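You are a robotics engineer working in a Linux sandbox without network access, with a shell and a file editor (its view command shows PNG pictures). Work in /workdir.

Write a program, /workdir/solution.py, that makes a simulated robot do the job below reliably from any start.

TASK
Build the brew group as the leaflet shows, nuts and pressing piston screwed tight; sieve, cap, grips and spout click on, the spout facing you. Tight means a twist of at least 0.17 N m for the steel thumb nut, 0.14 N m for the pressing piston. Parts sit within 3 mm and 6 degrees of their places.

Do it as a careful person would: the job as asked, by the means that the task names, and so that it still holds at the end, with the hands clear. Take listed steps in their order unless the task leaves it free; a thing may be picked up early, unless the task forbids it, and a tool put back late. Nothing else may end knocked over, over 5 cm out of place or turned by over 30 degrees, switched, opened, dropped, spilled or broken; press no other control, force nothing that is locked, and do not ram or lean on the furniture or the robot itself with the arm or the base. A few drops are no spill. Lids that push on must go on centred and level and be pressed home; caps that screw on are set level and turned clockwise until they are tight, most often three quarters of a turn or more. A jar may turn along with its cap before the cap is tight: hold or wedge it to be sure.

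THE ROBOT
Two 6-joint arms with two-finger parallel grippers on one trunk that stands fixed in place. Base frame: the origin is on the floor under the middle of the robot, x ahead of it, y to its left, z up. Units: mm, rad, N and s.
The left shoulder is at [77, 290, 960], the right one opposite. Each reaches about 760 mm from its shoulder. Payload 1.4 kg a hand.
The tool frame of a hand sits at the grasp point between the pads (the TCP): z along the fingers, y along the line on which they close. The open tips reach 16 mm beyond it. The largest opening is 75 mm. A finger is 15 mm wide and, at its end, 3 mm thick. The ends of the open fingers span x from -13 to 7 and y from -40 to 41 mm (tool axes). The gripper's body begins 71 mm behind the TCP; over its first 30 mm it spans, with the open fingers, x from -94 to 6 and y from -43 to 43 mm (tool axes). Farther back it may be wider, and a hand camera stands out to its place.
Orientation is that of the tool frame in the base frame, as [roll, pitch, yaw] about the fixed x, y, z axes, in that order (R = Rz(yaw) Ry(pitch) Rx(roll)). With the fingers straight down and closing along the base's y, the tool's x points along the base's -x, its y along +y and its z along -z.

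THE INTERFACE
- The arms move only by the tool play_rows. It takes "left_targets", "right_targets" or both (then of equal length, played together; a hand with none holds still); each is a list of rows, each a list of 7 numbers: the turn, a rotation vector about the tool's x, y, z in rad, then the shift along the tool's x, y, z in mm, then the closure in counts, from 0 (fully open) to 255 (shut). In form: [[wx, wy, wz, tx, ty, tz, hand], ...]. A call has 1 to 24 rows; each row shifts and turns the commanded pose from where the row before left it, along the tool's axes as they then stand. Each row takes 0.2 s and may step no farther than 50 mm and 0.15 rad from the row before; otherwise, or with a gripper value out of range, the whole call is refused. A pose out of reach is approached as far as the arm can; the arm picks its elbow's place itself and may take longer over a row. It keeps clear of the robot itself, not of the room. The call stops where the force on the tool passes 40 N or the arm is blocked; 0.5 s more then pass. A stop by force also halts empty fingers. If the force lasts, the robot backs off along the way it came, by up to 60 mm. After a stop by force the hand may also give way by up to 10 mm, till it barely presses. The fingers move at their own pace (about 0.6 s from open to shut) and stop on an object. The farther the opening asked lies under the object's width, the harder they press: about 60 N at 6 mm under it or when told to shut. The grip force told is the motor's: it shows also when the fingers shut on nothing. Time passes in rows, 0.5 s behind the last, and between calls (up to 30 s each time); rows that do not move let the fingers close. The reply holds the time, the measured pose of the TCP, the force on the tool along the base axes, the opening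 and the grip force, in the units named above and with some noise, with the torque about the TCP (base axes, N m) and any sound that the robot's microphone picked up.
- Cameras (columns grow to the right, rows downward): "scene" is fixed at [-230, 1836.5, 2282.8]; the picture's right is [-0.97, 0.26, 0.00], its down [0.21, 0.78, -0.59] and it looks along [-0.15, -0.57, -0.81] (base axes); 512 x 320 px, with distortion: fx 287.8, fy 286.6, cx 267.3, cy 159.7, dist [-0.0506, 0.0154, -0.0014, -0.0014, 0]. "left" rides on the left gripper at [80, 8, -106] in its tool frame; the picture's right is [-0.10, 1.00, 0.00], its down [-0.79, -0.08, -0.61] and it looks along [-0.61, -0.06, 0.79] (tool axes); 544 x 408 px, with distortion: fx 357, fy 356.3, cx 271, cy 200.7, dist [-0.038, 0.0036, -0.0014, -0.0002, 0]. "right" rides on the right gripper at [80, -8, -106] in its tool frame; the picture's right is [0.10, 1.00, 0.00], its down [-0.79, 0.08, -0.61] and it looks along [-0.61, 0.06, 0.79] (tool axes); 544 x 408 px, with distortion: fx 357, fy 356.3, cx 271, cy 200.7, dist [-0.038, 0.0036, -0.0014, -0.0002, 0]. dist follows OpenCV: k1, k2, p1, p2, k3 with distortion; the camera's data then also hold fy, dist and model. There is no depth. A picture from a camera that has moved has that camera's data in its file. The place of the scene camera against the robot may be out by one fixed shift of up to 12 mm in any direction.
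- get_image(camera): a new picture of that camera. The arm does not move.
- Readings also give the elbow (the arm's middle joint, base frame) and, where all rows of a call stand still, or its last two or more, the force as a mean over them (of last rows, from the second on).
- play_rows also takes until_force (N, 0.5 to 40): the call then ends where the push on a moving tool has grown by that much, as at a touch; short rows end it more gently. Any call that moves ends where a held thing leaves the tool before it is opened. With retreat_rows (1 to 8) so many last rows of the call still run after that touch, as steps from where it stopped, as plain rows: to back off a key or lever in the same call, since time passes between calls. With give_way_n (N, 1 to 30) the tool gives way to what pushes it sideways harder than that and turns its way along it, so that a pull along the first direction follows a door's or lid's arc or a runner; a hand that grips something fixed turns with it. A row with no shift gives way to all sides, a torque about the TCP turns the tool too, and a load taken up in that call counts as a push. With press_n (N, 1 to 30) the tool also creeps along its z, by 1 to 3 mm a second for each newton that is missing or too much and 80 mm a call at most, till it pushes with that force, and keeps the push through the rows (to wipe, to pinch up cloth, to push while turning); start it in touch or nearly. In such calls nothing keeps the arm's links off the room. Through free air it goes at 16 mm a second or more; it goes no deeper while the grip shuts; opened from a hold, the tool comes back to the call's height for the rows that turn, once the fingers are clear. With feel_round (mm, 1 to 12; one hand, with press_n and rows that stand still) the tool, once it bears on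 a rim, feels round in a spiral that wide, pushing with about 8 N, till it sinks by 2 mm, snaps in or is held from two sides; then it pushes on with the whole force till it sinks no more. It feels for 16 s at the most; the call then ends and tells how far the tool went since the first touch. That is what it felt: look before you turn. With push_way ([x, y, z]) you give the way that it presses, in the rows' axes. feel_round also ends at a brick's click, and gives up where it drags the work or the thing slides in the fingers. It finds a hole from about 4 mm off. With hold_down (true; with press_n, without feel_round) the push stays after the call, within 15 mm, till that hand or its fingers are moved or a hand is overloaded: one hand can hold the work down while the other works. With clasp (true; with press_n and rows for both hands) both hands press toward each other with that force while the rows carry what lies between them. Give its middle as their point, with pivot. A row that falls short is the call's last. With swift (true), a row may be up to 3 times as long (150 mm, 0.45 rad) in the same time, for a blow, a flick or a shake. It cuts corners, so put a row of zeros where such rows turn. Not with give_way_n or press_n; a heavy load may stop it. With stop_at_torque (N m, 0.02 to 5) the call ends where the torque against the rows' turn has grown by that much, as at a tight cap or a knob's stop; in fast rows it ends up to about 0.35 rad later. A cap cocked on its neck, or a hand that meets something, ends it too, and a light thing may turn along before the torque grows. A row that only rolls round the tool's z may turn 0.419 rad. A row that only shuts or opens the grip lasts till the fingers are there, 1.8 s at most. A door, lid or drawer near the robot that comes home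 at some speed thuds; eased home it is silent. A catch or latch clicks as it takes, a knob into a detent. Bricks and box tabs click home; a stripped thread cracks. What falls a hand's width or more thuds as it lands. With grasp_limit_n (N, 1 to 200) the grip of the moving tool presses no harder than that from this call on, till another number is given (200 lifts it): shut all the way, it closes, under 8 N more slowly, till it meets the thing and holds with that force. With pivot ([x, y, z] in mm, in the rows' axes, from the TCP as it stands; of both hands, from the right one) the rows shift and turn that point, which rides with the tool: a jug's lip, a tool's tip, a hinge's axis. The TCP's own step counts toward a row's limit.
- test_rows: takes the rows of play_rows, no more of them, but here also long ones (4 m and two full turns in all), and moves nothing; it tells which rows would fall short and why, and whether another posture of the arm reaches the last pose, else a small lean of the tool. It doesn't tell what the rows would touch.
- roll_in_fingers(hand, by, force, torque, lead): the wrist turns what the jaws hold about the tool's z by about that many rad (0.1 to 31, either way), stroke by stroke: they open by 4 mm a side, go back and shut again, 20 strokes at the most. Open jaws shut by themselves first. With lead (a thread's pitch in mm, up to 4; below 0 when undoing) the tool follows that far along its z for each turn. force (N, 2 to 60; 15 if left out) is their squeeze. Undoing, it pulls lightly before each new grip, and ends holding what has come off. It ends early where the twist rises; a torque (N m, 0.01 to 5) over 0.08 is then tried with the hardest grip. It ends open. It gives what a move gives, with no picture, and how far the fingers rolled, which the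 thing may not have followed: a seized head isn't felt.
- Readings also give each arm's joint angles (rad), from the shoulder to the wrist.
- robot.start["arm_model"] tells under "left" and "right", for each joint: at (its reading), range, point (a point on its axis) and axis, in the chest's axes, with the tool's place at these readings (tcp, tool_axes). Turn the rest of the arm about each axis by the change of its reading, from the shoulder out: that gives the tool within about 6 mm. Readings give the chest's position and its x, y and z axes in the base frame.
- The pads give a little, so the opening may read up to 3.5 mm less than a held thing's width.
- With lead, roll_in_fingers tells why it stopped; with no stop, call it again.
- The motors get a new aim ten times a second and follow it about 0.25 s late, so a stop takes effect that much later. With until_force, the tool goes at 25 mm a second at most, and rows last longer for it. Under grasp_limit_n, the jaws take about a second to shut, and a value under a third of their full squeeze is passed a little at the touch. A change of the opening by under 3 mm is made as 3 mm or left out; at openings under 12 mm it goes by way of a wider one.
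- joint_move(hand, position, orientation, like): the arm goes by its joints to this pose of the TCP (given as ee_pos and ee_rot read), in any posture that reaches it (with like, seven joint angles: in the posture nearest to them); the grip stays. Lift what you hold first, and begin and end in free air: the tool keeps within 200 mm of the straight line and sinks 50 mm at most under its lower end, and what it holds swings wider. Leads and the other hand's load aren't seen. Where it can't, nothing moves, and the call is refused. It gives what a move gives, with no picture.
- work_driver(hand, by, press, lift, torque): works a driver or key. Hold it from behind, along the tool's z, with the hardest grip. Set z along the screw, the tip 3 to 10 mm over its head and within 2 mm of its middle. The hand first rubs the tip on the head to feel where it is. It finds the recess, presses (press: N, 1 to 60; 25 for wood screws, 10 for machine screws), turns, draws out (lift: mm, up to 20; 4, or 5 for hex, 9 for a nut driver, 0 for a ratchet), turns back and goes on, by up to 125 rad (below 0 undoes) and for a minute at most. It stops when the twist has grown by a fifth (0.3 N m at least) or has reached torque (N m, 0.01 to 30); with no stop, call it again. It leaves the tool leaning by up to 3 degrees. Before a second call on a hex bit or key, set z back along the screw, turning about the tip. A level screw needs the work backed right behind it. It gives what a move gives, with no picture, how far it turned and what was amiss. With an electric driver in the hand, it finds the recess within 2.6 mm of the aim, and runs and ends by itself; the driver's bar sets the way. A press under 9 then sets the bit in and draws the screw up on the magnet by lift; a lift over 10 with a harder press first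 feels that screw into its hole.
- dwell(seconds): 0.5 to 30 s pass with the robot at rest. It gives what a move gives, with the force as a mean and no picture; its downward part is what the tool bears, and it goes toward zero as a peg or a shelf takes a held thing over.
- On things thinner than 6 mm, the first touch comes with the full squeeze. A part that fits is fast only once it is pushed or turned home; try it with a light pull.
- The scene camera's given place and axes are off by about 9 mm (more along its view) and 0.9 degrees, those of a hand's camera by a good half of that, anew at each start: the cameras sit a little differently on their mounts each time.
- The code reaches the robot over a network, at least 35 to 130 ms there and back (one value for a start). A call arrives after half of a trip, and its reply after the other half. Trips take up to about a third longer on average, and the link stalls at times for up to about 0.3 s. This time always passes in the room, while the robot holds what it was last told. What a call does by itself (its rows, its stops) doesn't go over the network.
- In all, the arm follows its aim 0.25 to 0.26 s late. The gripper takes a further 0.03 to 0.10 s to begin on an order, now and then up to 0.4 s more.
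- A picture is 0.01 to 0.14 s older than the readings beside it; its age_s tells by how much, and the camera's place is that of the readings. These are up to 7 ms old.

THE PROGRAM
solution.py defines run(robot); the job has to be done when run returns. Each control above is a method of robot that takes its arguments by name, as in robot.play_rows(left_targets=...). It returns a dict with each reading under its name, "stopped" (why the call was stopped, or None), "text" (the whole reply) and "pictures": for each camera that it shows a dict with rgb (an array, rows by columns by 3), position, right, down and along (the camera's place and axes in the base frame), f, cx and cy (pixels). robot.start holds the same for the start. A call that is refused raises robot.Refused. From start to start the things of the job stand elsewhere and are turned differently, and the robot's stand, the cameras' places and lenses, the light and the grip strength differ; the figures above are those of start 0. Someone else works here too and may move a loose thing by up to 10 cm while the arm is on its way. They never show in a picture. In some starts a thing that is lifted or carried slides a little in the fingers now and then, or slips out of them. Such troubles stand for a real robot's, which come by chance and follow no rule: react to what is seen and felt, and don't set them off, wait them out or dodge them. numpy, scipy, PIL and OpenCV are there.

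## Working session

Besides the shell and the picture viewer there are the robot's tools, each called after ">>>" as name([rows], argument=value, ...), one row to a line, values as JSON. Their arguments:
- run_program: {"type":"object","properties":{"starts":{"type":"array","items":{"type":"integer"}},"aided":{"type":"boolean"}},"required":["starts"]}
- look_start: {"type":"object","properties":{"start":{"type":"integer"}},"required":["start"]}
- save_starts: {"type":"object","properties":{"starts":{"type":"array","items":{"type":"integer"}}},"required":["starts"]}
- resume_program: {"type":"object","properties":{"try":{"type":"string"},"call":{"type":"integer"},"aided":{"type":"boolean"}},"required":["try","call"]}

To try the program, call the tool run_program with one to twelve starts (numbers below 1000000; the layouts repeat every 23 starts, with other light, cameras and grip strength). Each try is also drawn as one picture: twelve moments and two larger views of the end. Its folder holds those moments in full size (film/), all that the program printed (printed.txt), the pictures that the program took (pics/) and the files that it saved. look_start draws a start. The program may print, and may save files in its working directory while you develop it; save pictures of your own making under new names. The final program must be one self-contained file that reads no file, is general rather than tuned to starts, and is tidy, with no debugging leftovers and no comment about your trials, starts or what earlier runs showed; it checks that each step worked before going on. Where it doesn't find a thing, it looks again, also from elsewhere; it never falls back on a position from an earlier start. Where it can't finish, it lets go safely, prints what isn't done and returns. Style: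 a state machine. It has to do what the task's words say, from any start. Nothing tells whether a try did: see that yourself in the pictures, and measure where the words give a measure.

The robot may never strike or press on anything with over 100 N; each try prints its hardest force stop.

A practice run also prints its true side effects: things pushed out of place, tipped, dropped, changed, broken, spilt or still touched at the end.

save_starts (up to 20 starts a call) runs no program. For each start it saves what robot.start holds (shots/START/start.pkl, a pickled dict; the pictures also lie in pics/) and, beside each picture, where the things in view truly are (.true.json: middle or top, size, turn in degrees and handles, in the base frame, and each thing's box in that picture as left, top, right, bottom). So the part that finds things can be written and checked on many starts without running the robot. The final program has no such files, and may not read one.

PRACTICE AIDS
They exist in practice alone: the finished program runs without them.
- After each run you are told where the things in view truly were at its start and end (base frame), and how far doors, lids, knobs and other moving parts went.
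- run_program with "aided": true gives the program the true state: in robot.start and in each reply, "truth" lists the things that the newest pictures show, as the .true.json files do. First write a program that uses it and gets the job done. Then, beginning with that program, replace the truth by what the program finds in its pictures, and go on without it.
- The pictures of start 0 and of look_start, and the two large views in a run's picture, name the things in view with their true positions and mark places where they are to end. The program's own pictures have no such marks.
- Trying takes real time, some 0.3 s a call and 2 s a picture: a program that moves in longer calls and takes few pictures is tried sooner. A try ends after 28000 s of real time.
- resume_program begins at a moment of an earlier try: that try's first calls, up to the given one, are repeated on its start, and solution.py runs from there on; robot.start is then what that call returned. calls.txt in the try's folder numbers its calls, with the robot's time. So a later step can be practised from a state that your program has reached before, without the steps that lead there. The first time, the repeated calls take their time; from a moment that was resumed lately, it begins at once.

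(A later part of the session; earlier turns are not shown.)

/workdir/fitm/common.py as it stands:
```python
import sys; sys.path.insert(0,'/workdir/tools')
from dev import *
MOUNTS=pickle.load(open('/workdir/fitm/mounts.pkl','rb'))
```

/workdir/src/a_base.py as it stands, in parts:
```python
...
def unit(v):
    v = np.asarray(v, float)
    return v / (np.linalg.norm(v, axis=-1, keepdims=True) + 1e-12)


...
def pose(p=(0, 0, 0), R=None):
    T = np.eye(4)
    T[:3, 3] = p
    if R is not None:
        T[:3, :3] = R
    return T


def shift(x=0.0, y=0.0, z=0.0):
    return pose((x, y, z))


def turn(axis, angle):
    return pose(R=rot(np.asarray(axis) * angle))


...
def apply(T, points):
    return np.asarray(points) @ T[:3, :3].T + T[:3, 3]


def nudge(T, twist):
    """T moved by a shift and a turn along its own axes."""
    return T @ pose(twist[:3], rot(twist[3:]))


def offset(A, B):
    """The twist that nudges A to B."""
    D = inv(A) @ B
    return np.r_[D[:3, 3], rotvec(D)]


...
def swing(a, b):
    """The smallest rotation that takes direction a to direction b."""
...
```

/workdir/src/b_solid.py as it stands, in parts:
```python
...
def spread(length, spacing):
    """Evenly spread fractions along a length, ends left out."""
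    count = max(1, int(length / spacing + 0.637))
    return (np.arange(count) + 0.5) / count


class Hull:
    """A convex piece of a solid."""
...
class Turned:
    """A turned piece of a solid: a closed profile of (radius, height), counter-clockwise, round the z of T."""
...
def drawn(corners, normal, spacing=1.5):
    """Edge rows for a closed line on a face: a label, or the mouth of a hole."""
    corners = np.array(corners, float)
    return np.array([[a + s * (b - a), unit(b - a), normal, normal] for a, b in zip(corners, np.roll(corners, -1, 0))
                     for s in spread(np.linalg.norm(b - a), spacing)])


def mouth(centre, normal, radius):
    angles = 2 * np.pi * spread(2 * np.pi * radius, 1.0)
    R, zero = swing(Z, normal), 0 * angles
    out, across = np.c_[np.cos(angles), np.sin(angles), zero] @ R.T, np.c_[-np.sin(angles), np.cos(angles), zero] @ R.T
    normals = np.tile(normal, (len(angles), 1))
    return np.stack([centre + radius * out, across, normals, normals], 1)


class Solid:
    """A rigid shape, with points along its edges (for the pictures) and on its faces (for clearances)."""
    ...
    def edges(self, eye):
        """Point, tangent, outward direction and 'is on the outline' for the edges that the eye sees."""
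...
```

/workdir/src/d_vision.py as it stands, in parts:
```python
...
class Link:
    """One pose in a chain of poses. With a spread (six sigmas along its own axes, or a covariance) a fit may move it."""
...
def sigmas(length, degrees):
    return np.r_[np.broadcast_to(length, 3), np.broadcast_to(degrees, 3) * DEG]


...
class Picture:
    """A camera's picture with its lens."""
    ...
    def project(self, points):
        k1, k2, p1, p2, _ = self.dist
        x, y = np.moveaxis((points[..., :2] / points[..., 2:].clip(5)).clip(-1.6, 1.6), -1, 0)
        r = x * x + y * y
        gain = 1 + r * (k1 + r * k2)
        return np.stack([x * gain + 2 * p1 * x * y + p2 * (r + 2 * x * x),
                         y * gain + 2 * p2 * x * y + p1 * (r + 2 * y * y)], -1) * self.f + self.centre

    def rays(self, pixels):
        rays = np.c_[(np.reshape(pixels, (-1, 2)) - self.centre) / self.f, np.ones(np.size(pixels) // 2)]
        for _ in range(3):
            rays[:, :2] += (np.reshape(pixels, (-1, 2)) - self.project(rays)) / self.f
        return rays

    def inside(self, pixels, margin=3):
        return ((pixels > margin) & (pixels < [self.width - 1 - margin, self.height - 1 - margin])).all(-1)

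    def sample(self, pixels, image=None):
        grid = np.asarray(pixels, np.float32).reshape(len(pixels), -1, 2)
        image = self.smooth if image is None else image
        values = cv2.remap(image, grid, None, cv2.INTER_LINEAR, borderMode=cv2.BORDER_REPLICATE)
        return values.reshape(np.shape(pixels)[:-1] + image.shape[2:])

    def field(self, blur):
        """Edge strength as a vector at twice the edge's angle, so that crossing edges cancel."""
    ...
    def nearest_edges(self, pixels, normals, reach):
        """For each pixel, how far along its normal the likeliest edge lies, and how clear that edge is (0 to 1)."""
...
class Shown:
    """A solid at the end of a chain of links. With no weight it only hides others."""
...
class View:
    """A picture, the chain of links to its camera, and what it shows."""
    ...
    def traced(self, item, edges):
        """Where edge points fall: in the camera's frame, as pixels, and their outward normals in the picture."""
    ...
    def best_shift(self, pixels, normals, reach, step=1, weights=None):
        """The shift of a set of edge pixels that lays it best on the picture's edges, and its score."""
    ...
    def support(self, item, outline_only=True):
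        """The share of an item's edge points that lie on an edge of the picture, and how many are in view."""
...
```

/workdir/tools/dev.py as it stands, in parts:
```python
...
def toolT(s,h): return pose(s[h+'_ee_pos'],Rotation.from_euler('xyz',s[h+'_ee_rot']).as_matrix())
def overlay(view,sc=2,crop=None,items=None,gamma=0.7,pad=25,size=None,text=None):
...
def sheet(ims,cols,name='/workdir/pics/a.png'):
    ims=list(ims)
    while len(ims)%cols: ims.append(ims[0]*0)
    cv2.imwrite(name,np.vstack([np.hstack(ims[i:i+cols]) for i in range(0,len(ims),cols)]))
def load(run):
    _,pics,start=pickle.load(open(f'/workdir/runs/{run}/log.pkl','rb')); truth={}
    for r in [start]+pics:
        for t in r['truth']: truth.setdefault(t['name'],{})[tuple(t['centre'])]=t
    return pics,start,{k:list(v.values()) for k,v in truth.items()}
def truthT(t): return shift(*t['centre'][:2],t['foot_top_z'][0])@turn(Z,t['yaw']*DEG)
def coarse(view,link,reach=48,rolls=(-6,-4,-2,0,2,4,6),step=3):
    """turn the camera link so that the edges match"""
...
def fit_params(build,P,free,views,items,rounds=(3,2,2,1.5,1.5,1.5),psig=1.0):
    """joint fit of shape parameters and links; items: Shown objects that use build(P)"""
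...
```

View /workdir/pics/a.png

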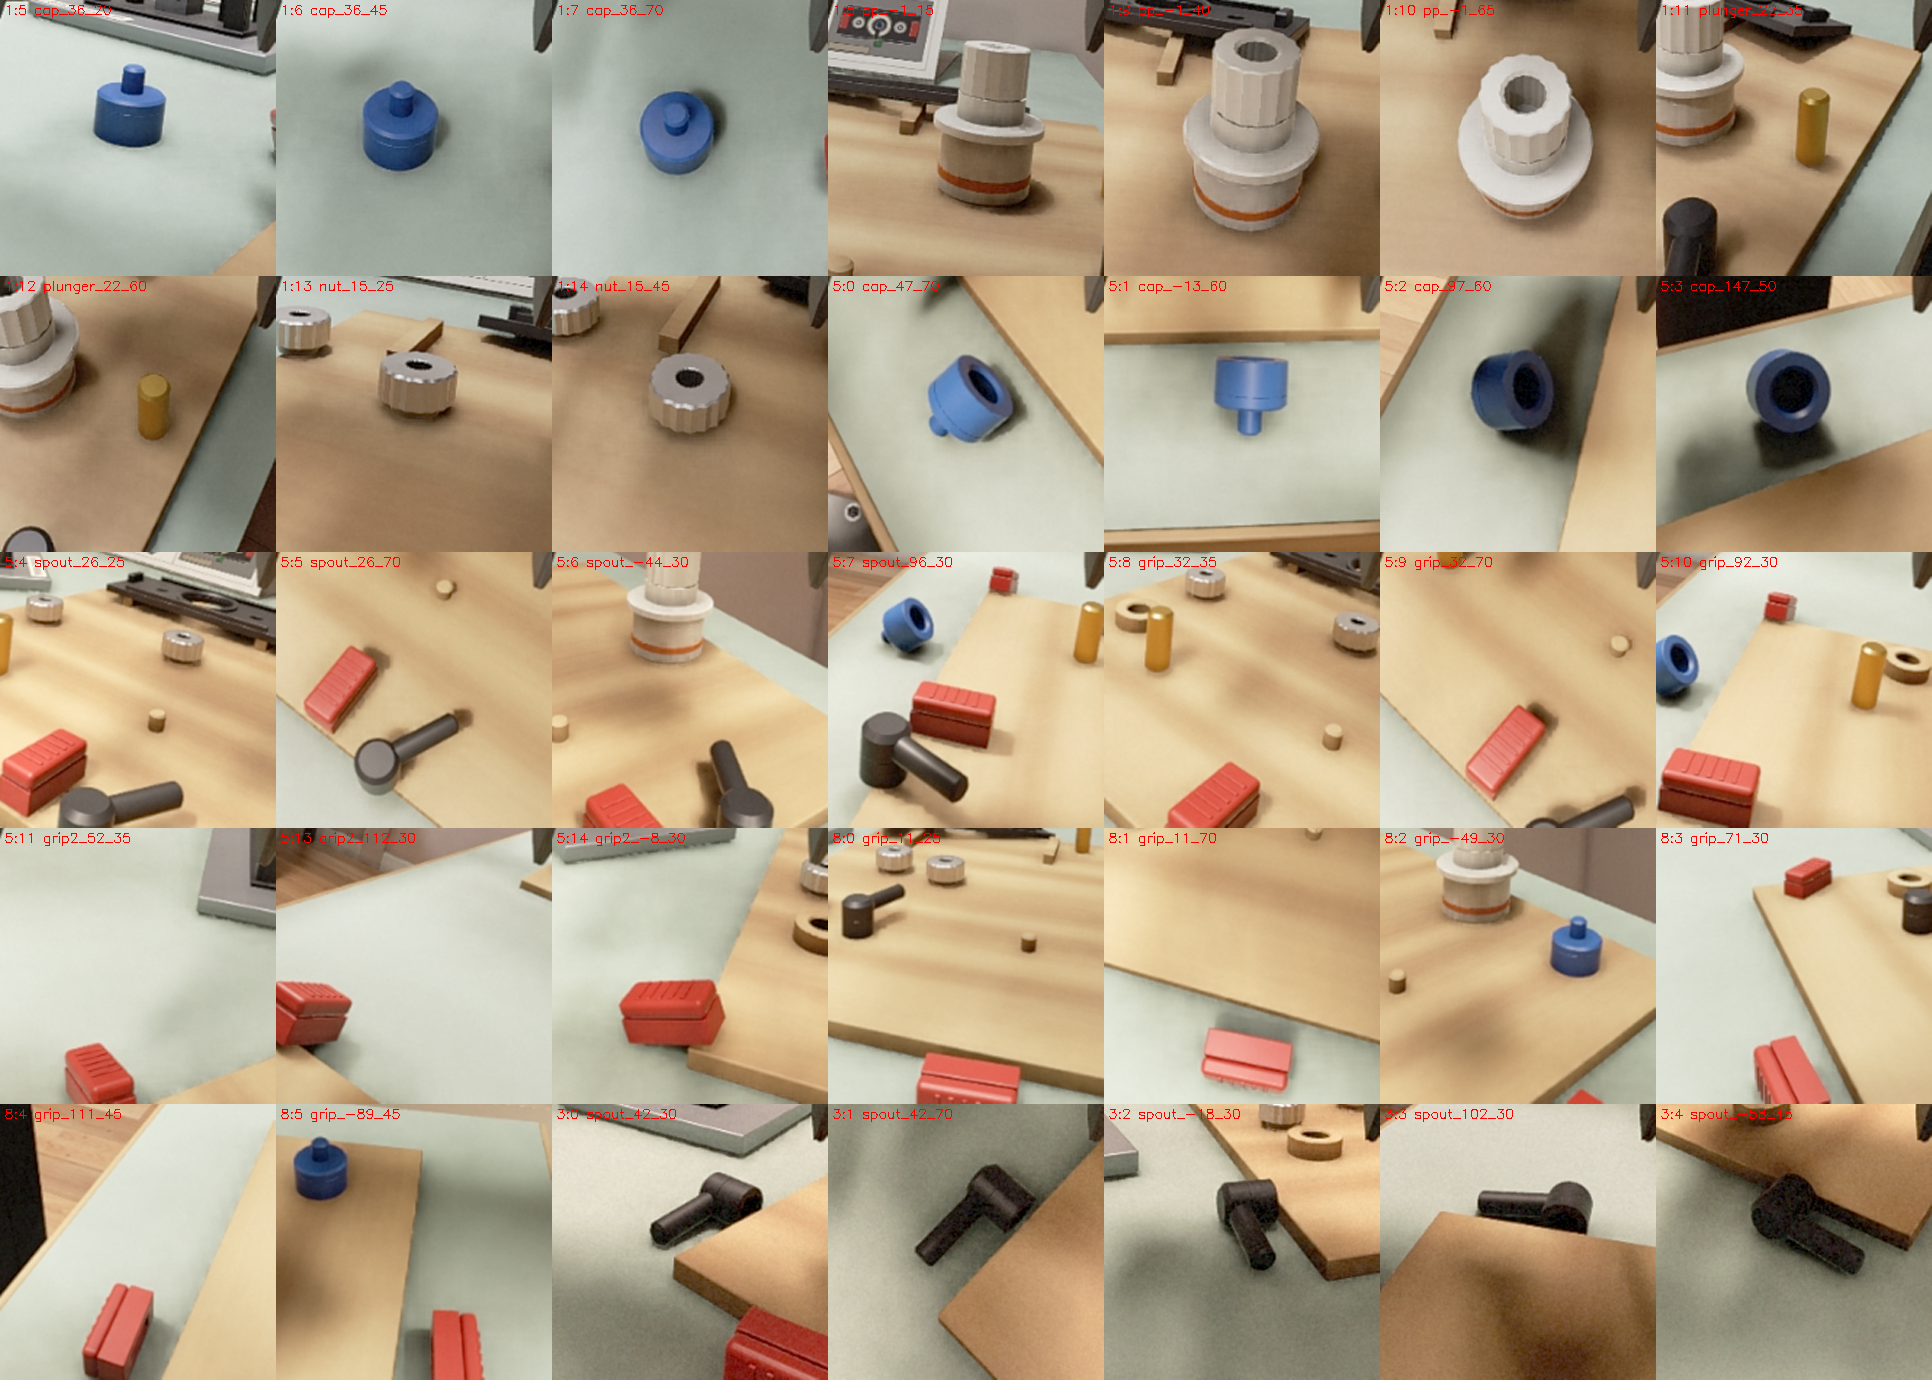

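```bash
cd /workdir && cat > src/c1_gripper.py <<'EOF'
# ---------------------------------------------------------------- the gripper's shape (tool frame)

HANDS = ("left", "right")
SIDE = {"left": 1, "right": -1}
OTHER = {"left": "right", "right": "left"}
WIDEST = 75.0
TIP = 15.3
FINGER_LEVELS = (  # z, back x, front x, inner y, outer y; y counts from the face of the tip
    (TIP, -5.75, 6.5, 0.0, 2.73), (-11.4, -30.9, 6.3, 1.0, 7.53), (-42.0, -56.0, 6.05, 2.3, 20.4),
    (-54.2, -94.0, 5.95, 2.8, 25.55), (-61.9, -94.0, 5.9, 3.1, 24.75))


def finger_solid(hand, side):
    """One finger with its slide, as it stands when the gripper is shut."""
    slices = [[(x, side * y, level[0]) for x in level[1:3] for y in level[3:]] for level in FINGER_LEVELS]
    slide = box((-44, 6) if side == SIDE[hand] else (-94, -44), (-35.5 * side, 24 * side), (-78, -62.5))
    return Solid([Hull(a + b) for a, b in zip(slices, slices[1:])] + [slide], spacing=2.5, grain=4.0)


def nominal_mount(hand):
    s = SIDE[hand]
    axes = np.c_[[-0.098 * s, 0.995, 0], [-0.787, -0.0775 * s, -0.612], [-0.609, -0.06 * s, 0.791]]
    return pose([79.5, 7.8 * s, -106.5], Rotation.from_matrix(axes).as_matrix())


def finger_outline(hand, width):
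    """Points and tangents along the fingers' outline as the hand's own camera sees it."""
    outer = [np.array([front, y, z]) for z, _, front, _, y in FINGER_LEVELS]
    back = np.array([(-5.75, -0.07, TIP), (-27.15, 0.85, -7), (-41.73, 1.62, -26), (-55.95, 2.28, -42)])
    lip, root = np.array([6.5, -0.07, TIP]), outer[4]
    both = [(outer[0], outer[1], 14), (outer[1], outer[3], 30), (lip, outer[0], 2), (lip, back[0], 6),
            (back[0], back[1], 16), (back[1], back[2], 14)]
    with_slide = [((5.9, -15, -63.07), (5.9, -28, -63.07), 14), ((3, -35.4, -65), (3, -35.4, -70), 5)]
    plain = [(outer[3], root, 6), (back[2], back[3], 10), (root, root - 14 * X, 12), (root - 19 * Y, root - 3 * Y, 12)]
    rows = []
    for side in (1, -1):
        for a, b, count in both + (with_slide if side == SIDE[hand] else plain):
            way = np.subtract(b, a)
            rows += [np.array([a + (0.08 + 0.84 * s) * way + width / 2 * Y, unit(way)]) * [1, side, 1]
                     for s in spread(count, 1)]
    return np.array(rows).transpose(1, 0, 2)


FINGERS = {(hand, side): finger_solid(hand, side) for hand in HANDS for side in (1, -1)}
PALM = Solid([box((-87, -1), (-48, 48), (-92, -74)), rod(31, -205, -92, shift(-44))], spacing=6.0, grain=9.0)
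CAMERA_ARM = Solid([box((-14, 80), (-12, 12), (-124, -110)), box((70, 108), (-22, 22), (-136, -98))], spacing=6.0, grain=9.0)


EOF
cat >> fitm/common.py <<'EOF'
def hand_shown(h,links,w):
    return [Shown(PALM,links,0)]+[Shown(FINGERS[h,s],links+[Link(shift(y=s*w/2))],0) for s in (1,-1)]
def find_mount(h,V):
    M=nominal_mount(h)
    def trace(pic,w,M):
        p,t=finger_outline(h,w); C=inv(M); px=pic.project(apply(C,p)); a=pic.project(apply(C,p+0.05*t))-px
        return px,unit(a[:,::-1]*[1,-1])
    g=np.arange(-12,12.1,1.5); G=np.array(list(itertools.product(g,g,1.6*g))); sc=0
    for pic,w in V:
        p,t=finger_outline(h,w); px,n=trace(pic,w,M)
        PX=pic.project(apply(inv(M),p)[None]-G[:,None]); D=np.c_[n[:,0]**2-n[:,1]**2,2*n[:,0]*n[:,1]]
        sc=sc+(pic.sample(PX,pic.field(3))*D).sum((1,2))
    M0=M; M=M@pose(G[sc.argmax()])
    for reach in (8,6,4,3,2,1.5,1.5):
        H=np.diag(sigmas((3,3,6),0.3)**-2); g=H@offset(M,M0)
        for pic,w in V:
            px,n=trace(pic,w,M); miss,clear=pic.nearest_edges(px,n,reach)
            J=np.array([((trace(pic,w,nudge(M,e*1e-4))[0]-px)*n).sum(1)/1e-4 for e in np.eye(6)]).T
            wt=pic.inside(px)*clear**2/(1+(miss/(0.4*reach))**2); H=H+(J.T*wt)@J; g=g+(J.T*wt)@miss
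        M=nudge(M,np.linalg.solve(H,g))
    return M
def mount_of(run,pics,h):
    st=int(run.split('start')[1])
    if (st,h) not in MOUNTS:
        MOUNTS[st,h]=find_mount(h,[(Picture(r['pictures'][h]),r['state'][h+'_gripper_width']) for r in pics if r['cam']==h][:5])
        pickle.dump(MOUNTS,open('/workdir/fitm/mounts.pkl','wb'))
    return MOUNTS[st,h]
def mkview(run,pics,r,sp=sigmas(15,4),T=None):
    h=r['cam']; M=mount_of(run,pics,h); l=Link((toolT(r['state'],h) if T is None else T)@M,sp)
    v=View(Picture(r['pictures'][h]),[l],hand_shown(h,[l,Link(inv(M))],r['state'][h+'_gripper_width'])); v.r=r; v.M=M; v.run=run
    return v
PB=dict(gx=92,gy=62,gz=12,bx=66,by=30,bz=15,kx=13,ky=13,kz=41,bore=6.25,hx=6,hz=27,hr=3,rx=40,rr=4,rz=140,ur=7.5,uz=40,px0=53,px1=65,py0=20,py1=29.5,pz=36,wall=2.5,lx0=-84,lx1=-5,ly0=-57,ly1=-43)
def base_solid(P):
    p=type('o',(),P); pcs=[box((-p.gx,p.gx),(-p.gy,p.gy),(0,p.gz)),box((-p.bx,p.bx),(-p.by,p.by),(p.gz,p.bz)),box((-p.kx,p.kx),(-p.ky,p.ky),(p.bz,p.kz))]
    for s in (1,-1):
        pcs+=[rod(p.ur,p.bz,p.uz,shift(s*p.rx)),Turned([(0,p.uz),(p.rr,p.uz),(p.rr,p.rz-2),(p.rr-1.5,p.rz),(0,p.rz)],shift(s*p.rx))]
        for t in (1,-1): pcs+=[box((s*p.px0,s*p.px1),(t*(p.py1-p.wall),t*p.py1),(p.bz,p.pz))]+[box((s*a,s*(a+p.wall)),(t*p.py0,t*(p.py1-p.wall)),(p.bz,p.pz)) for a in (p.px0,p.px1-p.wall)]
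    return Solid(pcs,[mouth([0,0,p.kz],Z,p.bore),mouth([p.hx,-p.ky,p.hz],-Y,p.hr),mouth([p.hx,p.ky,p.hz],Y,p.hr),drawn([(p.lx0,p.ly0,p.gz),(p.lx1,p.ly0,p.gz),(p.lx1,p.ly1,p.gz),(p.lx0,p.ly1,p.gz)],Z,2)],spacing=2,grain=30)
EOF
cat > fitm/base1.py <<'EOF'
from common import *
S=base_solid(PB); views=[]; items=[]
for run,idx in (('006_start1',[0,1,2,3]),('006_start12',[2,3,4])):
    pics,start,truth=load(run); L=Link(truthT(truth['brew group base'][0]))
    for i in idx:
        v=mkview(run,pics,pics[i]); it=Shown(S,[L]); v.shown.append(it); t=time.time(); sc=coarse(v,v.camera[0]); fit([v],(12,10,8,6,5,4,3,2)); print(run,i,round(sc,2),v.support(it),time.time()-t); views.append(v); items.append(it)
P=fit_params(base_solid,PB,[k for k in PB if k not in('gx','gy')],views,items,(5,4,4,3,3,2,2,1.5))
sheet([overlay(v,1.7) for v in views[:3]+views[5:6]],2)
EOF
cd fitm && time python3 base1.py
```

```text
006_start1 0 0.13 (0.21333922076567957, 319) 0.10138797760009766
006_start1 1 0.15 (0.25025861840436514, 274) 0.09818410873413086
006_start1 2 0.14 (0.5750565407596833, 293) 0.08955121040344238
006_start1 3 0.18 (0.38120548488410416, 311) 0.09248924255371094
006_start12 2 0.17 (0.5749358994608793, 298) 0.09726285934448242
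006_start12 3 0.14 (0.1810101996658835, 339) 0.0905296802520752
006_start12 4 0.17 (0.22513541351658942, 307) 0.09460043907165527
rms 0.50 gz=13.89, bx=67.96, by=33.01, bz=16.34, kx=13.76, ky=13.69, kz=42.56, bore=6.56, hx=6.16?, hz=29.05?, hr=2.75?, rx=41.42, rr=4.08, rz=142.28?, ur=7.76, uz=42.77, px0=53.85, px1=64.85, py0=18.29, py1=30.45, pz=38.92, wall=0.31, lx0=-83.34?, lx1=-5.25?, ly0=-60.13, ly1=-47.06
real	0m21.969s
user	0m21.499s
sys	0m0.322s
```

View /workdir/pics/a.png

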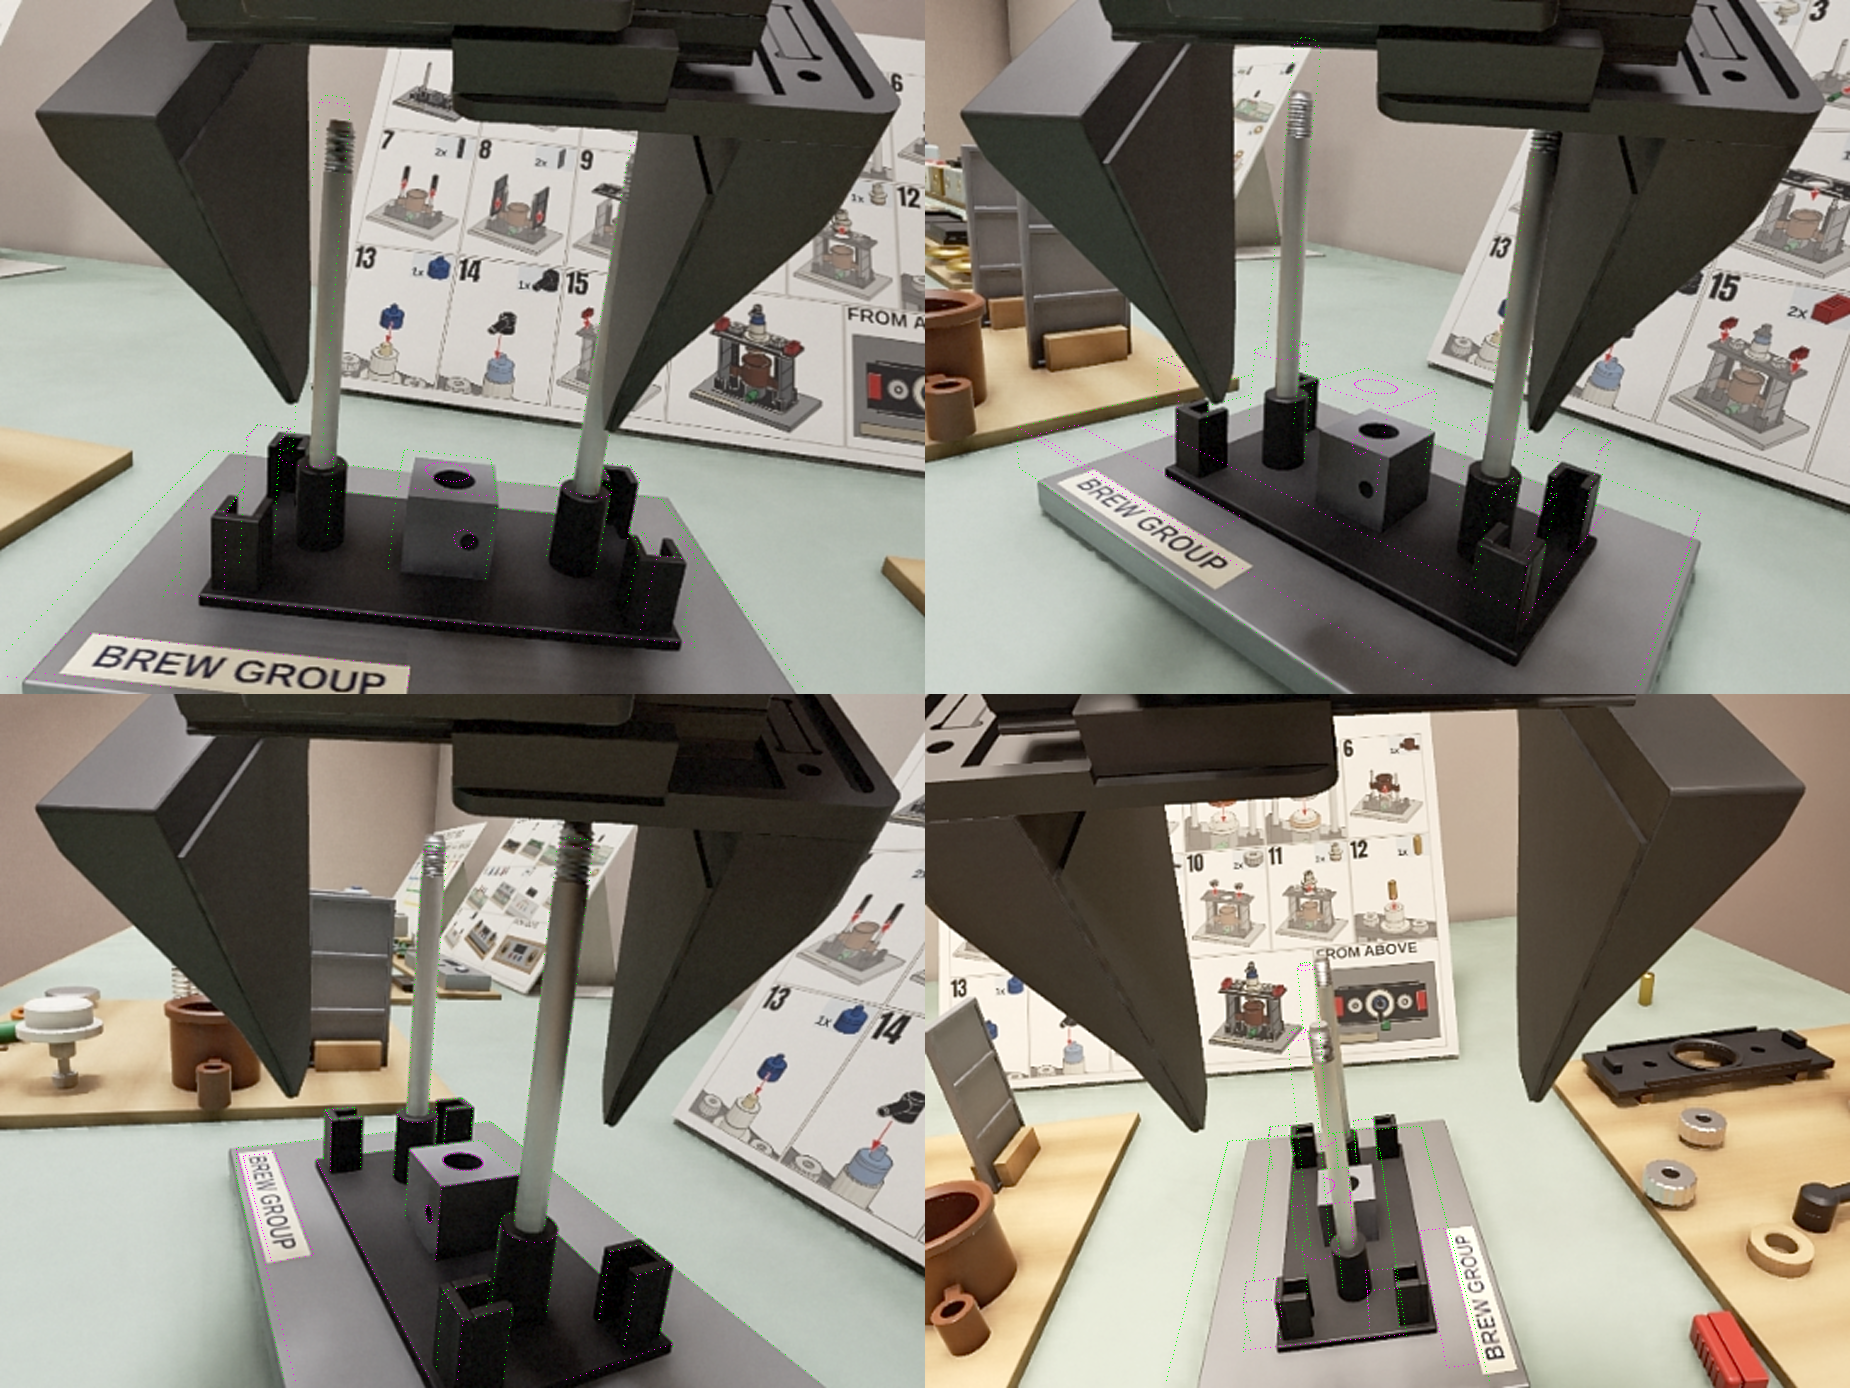

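```bash
cd /workdir/fitm && cat > base0.py <<'EOF'
from common import *
from scipy.optimize import least_squares
O={0:"""-gx,gy,gz 230 453;gx,gy,gz 667 497;-gx,-gy,gz 23 686;-bx,-by,bz 199 596;bx,-by,bz 680 641;-kx,ky,kz 415 457;kx,ky,kz 496 463;-kx,-ky,kz 408 499;kx,-ky,kz 498 507;-kx,-ky,bz 401 571;kx,-ky,bz 489 580;hx,-ky,hz 469 541;0,0,kz 454 479;-rx,0,rz 340 122;lx0,ly1,gz 93 633;lx1,ly1,gz 409 666;lx0,ly0,gz 60 673;-rx,0,uz 322 465;rx,0,uz 584 490;-px1,-py1,pz 211 513;-px0,-py1,pz 258 517;-px0,-py0,pz 272 499;px0,-py1,pz 634 555;px1,-py1,pz 685 559;px1,-py0,pz 675 539""",
1:"-gx,-gy,gz 1038 478;-gx,-gy,0 1040 510;gx,gy,gz 1700 541;-bx,-by,bz 1165 466;bx,-by,bz 1517 657;bx,by,bz 1597 538;-kx,-ky,kz 1320 428;kx,-ky,kz 1385 457;kx,ky,kz 1434 433;-kx,ky,kz 1369 409;kx,-ky,bz 1381 530;hx,-ky,hz 1366 489;0,0,kz 1378 430;-rx,0,rz 1301 92;lx0,ly1,gz 1094 470;lx0,ly0,gz 1057 486;lx1,ly1,gz 1252 566;lx1,ly0,gz 1218 588;-rx,0,uz 1287 395;rx,0,uz 1496 472",
2:"-gx,-gy,gz 229 1148;-gx,gy,gz 492 1122;-bx,-by,bz 316 1160;bx,by,bz 671 1345;-kx,-ky,kz 409 1148;kx,-ky,kz 437 1185;-kx,ky,kz 485 1139;kx,-ky,bz 437 1262;hx,-ky,hz 428 1213;0,0,kz 462 1161;-rx,0,rz 434 835;lx0,ly0,gz 238 1150;lx0,ly1,gz 272 1147;lx1,ly0,gz 268 1262;lx1,ly1,gz 312 1256;-rx,0,uz 417 1114;rx,0,uz 530 1227",
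3:"-gx,-gy,gz 1068 1246;-gx,-gy,0 1065 1282;gx,-gy,gz 1701 1336;gx,-gy,0 1695 1372;-gx,gy,gz 1197 1160;-bx,-by,bz 1196 1217;bx,-by,bz 1578 1270;-kx,-ky,kz 1361 1154;kx,-ky,kz 1432 1162;hx,-ky,hz 1408 1194;-rx,0,rz 1331 879;rx,0,rz 1538 910"}
run='006_start1'; pics,start,truth=load(run); B=truthT(truth['brew group base'][0]); V=[mkview(run,pics,pics[i]) for i in range(4)]
free=[k for k in PB if k not in('gx','gy')]
def res(x):
    P={**PB,**dict(zip(free,x[24:]))}; r=[(x[24:]-[PB[k] for k in free])*0.01]
    for i,v in enumerate(V):
        C=inv(nudge(v.camera[0].T,x[6*i:6*i+6]))@B
        for o in O[i].split(';'):
            e,u,w=o.split(); r.append(v.picture.project(apply(C,eval(e,{},P)))-[543.5-(int(u)-925*(i%2))/1.7,407.5-(int(w)-694*(i//2))/1.7])
    return np.concatenate(r)
s=least_squares(res,np.r_[np.zeros(24),[PB[k] for k in free]]); print(s.fun.std(),s.x[:24].reshape(4,6)/sigmas(1,1)); PB.update(zip(free,s.x[24:])); print({k:round(float(v),1) for k,v in PB.items()})
S=base_solid(PB); items=[]
for i,v in enumerate(V): v.camera[0].T=nudge(v.camera[0].T,s.x[6*i:6*i+6]); items.append(Shown(S,[Link(B)])); v.shown.append(items[-1])
P=fit_params(base_solid,PB,free,V,items,(3,2,2,1.5,1.5))
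print({k:round(float(v),2) for k,v in PB.items()})
sheet([overlay(v,3,text=str(v.support(i)))[400:] for v,i in zip(V[:2],items)],1)
EOF
time python3 base0.py
```

```text
0.6448322213672325 [[-10.02  -1.32   0.94   1.32   1.8   -3.24]
 [ -9.21  -4.56  -2.1    1.26   1.93  -2.22]
 [ -7.83  -2.58  -2.17   1.05   2.01  -1.55]
 [-11.41  -5.33   1.26   1.02   1.68  -3.62]]
{'gx': 92.0, 'gy': 62.0, 'gz': 10.8, 'bx': 65.0, 'by': 31.8, 'bz': 14.9, 'kx': 12.9, 'ky': 13.2, 'kz': 40.2, 'bore': 6.3, 'hx': 6.0, 'hz': 27.5, 'hr': 3.0, 'rx': 40.4, 'rr': 4.0, 'rz': 139.9, 'ur': 7.5, 'uz': 40.7, 'px0': 54.8, 'px1': 69.5, 'py0': 3.2, 'py1': 13.8, 'pz': 28.9, 'wall': 2.5, 'lx0': -86.4, 'lx1': -7.3, 'ly0': -58.1, 'ly1': -45.1}
rms 0.32 gz=11.67, bx=65.07, by=31.93, bz=15.46, kx=13.10, ky=13.10, kz=41.05, bore=6.30, hx=6.07, hz=28.07, hr=2.69, rx=40.24, rr=3.91, rz=140.70, ur=7.50, uz=41.64, px0=54.89, px1=69.31, py0=2.87, py1=13.26, pz=29.50, wall=2.46, lx0=-86.05, lx1=-7.14, ly0=-58.52, ly1=-45.20
{'gx': 92.0, 'gy': 62.0, 'gz': 11.67, 'bx': 65.07, 'by': 31.93, 'bz': 15.46, 'kx': 13.1, 'ky': 13.1, 'kz': 41.05, 'bore': 6.3, 'hx': 6.07, 'hz': 28.07, 'hr': 2.69, 'rx': 40.24, 'rr': 3.91, 'rz': 140.7, 'ur': 7.5, 'uz': 41.64, 'px0': 54.89, 'px1': 69.31, 'py0': 2.87, 'py1': 13.26, 'pz': 29.5, 'wall': 2.46, 'lx0': -86.05, 'lx1': -7.14, 'ly0': -58.52, 'ly1': -45.2}
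real	0m10.991s
user	0m10.790s
sys	0m0.150s
```

View /workdir/pics/a.png

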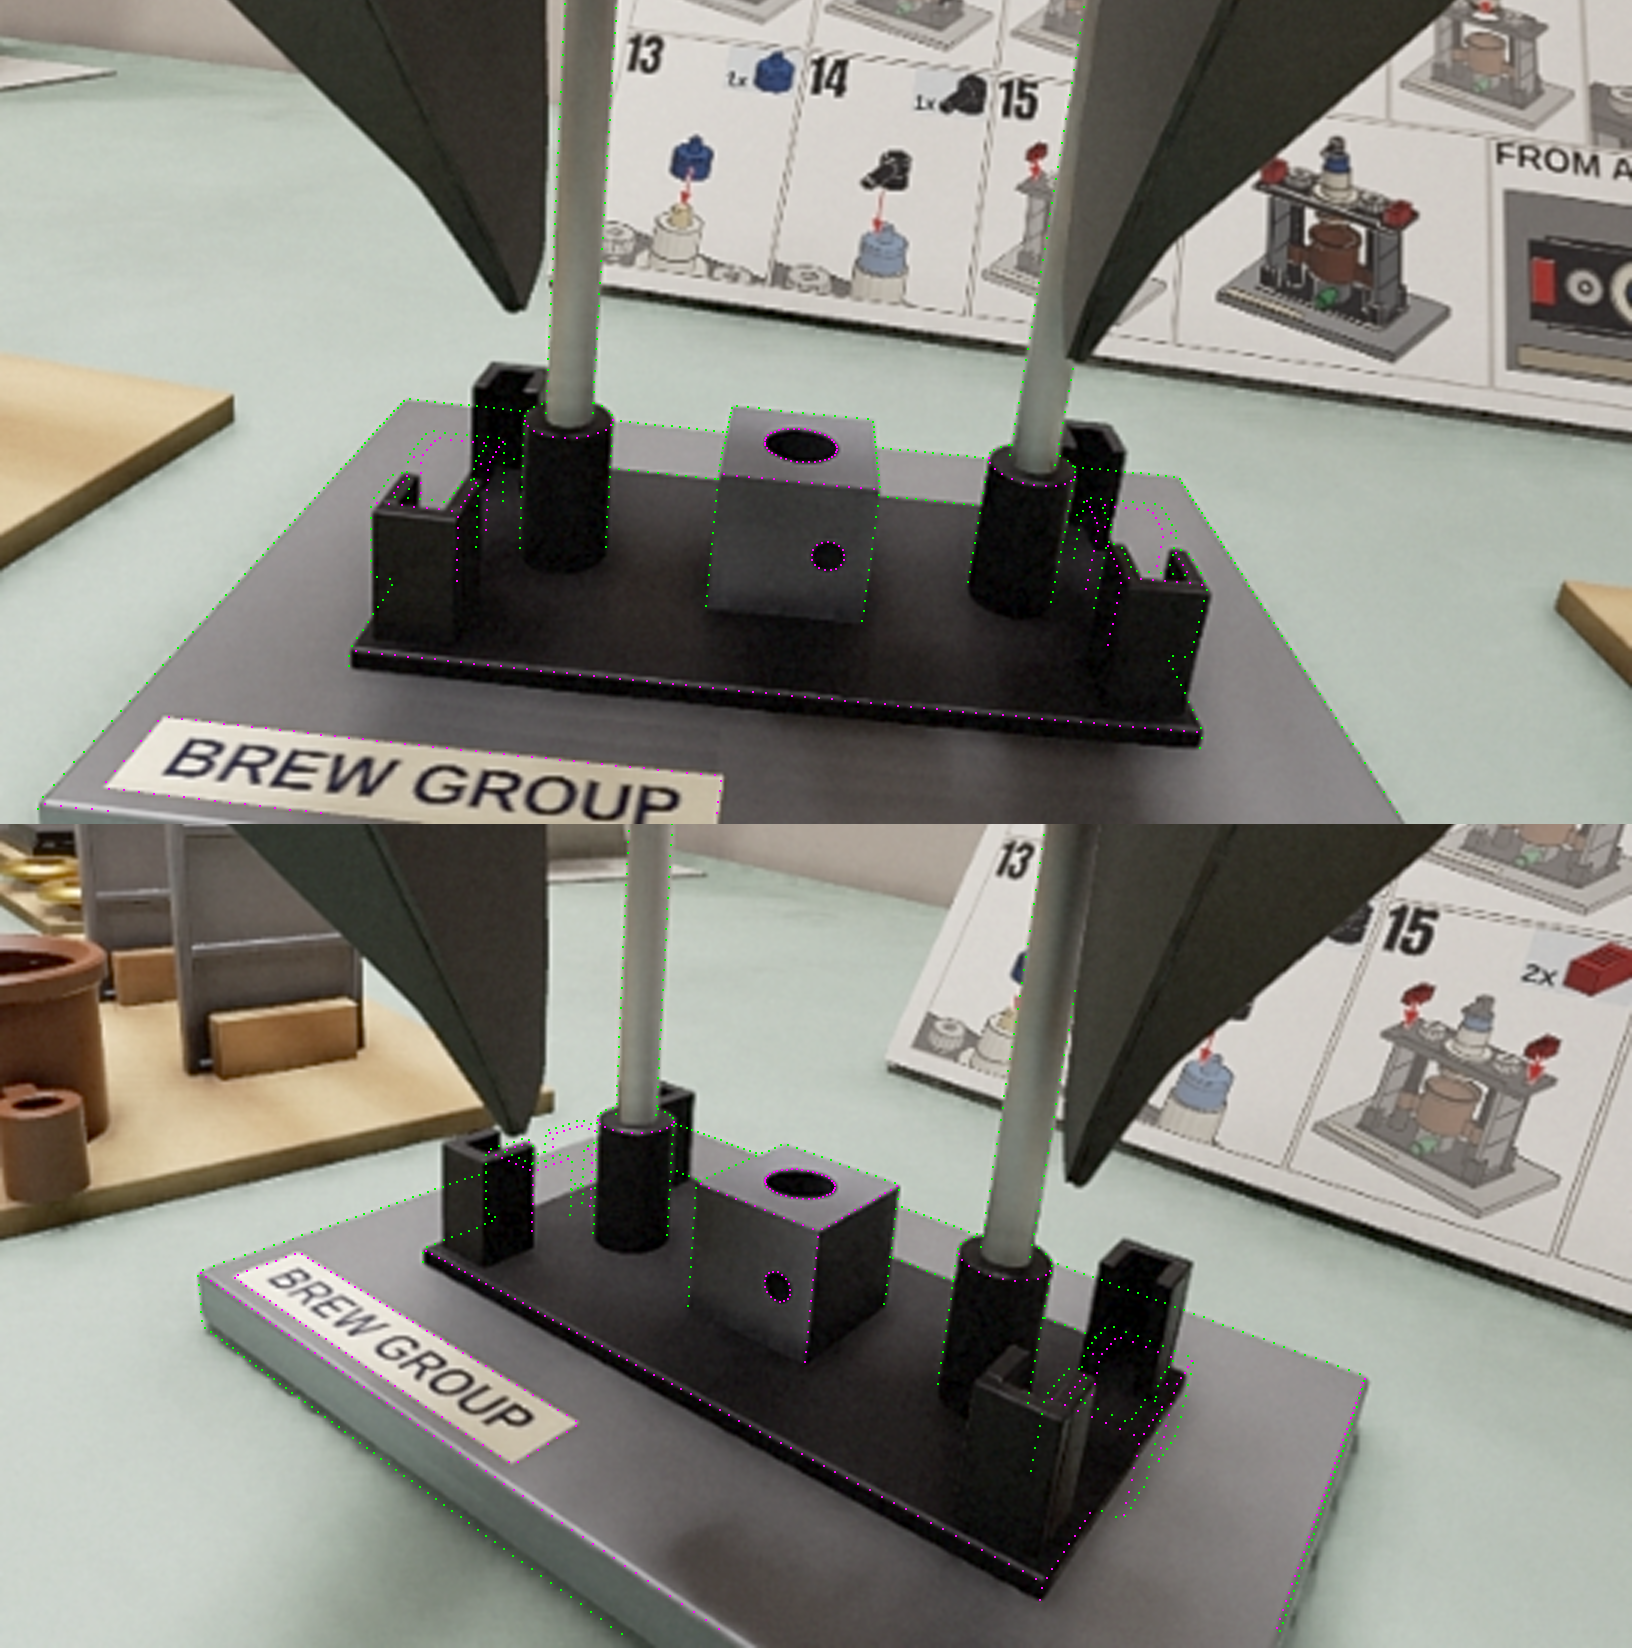

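```bash
cd /workdir/fitm && cat >> common.py <<'EOF'
PB.update({'gz': 10, 'bx': 65, 'by': 32, 'bz': 14, 'kx': 13, 'ky': 13, 'kz': 39.7, 'bore': 6.3, 'hx': 6.0, 'hz': 26.7, 'hr': 2.75, 'rx': 40, 'rr': 4, 'rz': 140, 'ur': 7.5, 'uz': 40, 'px0': 51, 'px1': 63, 'py0': 20, 'py1': 29.5, 'pz': 36, 'wall': 2.46, 'lx0': -86, 'lx1': -7.1, 'ly0': -58.3, 'ly1': -45.1})
def search(v,it,link,rolls=(-6,-4,-2,0,2,4,6),depths=(-14,0,14),reach=57,top=4):
    T0=link.T.copy(); e=v.edges(it,150); C=[]
    if len(e[0])<30: return 0
    for r in rolls:
        for d in depths:
            link.T=T0@turn(Z,r*DEG)@shift(z=d); _,px,n=v.traced(it,e); s,sc=v.best_shift(px,n,reach,3)
            a,b=v.picture.rays([px.mean(0),px.mean(0)+s]); C.append((sc,link.T@pose(R=swing(b,a))))
    best=(-1,)
    for sc,T in sorted(C,key=lambda c:-c[0])[:top]:
        link.T=T; fit([v],(8,6,5,4,3,2,2,1.5),250); s=v.support(it)[0]
        if s>best[0]: best=s,link.T
    link.T=best[1]; return best[0]
EOF
cat > base2.py <<'EOF'
from common import *
S=base_solid(PB); views=[]; items=[]
for run,idx in (('006_start1',[0,1,2,3]),('006_start12',[2,3,4]),('007_start9',range(0,26,3)),('007_start14',range(0,26,3))):
    pics,start,truth=load(run); L=Link(truthT(truth['brew group base'][0]))
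    for i in idx:
        v=mkview(run,pics,pics[i]); it=Shown(S,[L]); v.shown.append(it); t=time.time(); sc=search(v,it,v.camera[0]); print(round(sc,2),end=' ')
        if sc>0.5: views.append(v); items.append(it)
P=fit_params(base_solid,PB,[k for k in PB if k not in('gx','gy')],views,items,(3,2,2,1.5,1.5))
print([round(v.support(i)[0],2) for v,i in zip(views,items)])
sheet([overlay(v,crop=i,size=640,pad=0) for v,i in list(zip(views,items))[1::4][:6]],3)
EOF
time python3 base2.py
```

```text
0.29 0.46 0.64 0.41 0.69 0.72 0.29 0.22 0.73 0.27 0.67 0.68 0.63 0.35 0.68 0.72 0.27 0.39 0.26 0.71 0.5 0.52 0.39 0.7 0.75 rms 0.30 gz=11.24, bx=65.87, by=32.17, bz=14.15, kx=13.14, ky=13.11, kz=40.38, bore=6.21, hx=6.01, hz=27.32?, hr=2.58, rx=40.19, rr=3.94, rz=139.94, ur=7.42, uz=40.94, px0=50.04, px1=62.59, py0=17.12, py1=29.42, pz=37.04, wall=2.67, lx0=-85.49, lx1=-6.91, ly0=-59.01, ly1=-45.68
[0.7, 0.77, 0.8, 0.75, 0.73, 0.74, 0.65, 0.75, 0.75, 0.73, 0.75, 0.54, 0.73, 0.77]
real	0m22.965s
user	0m22.842s
sys	0m0.350s
```

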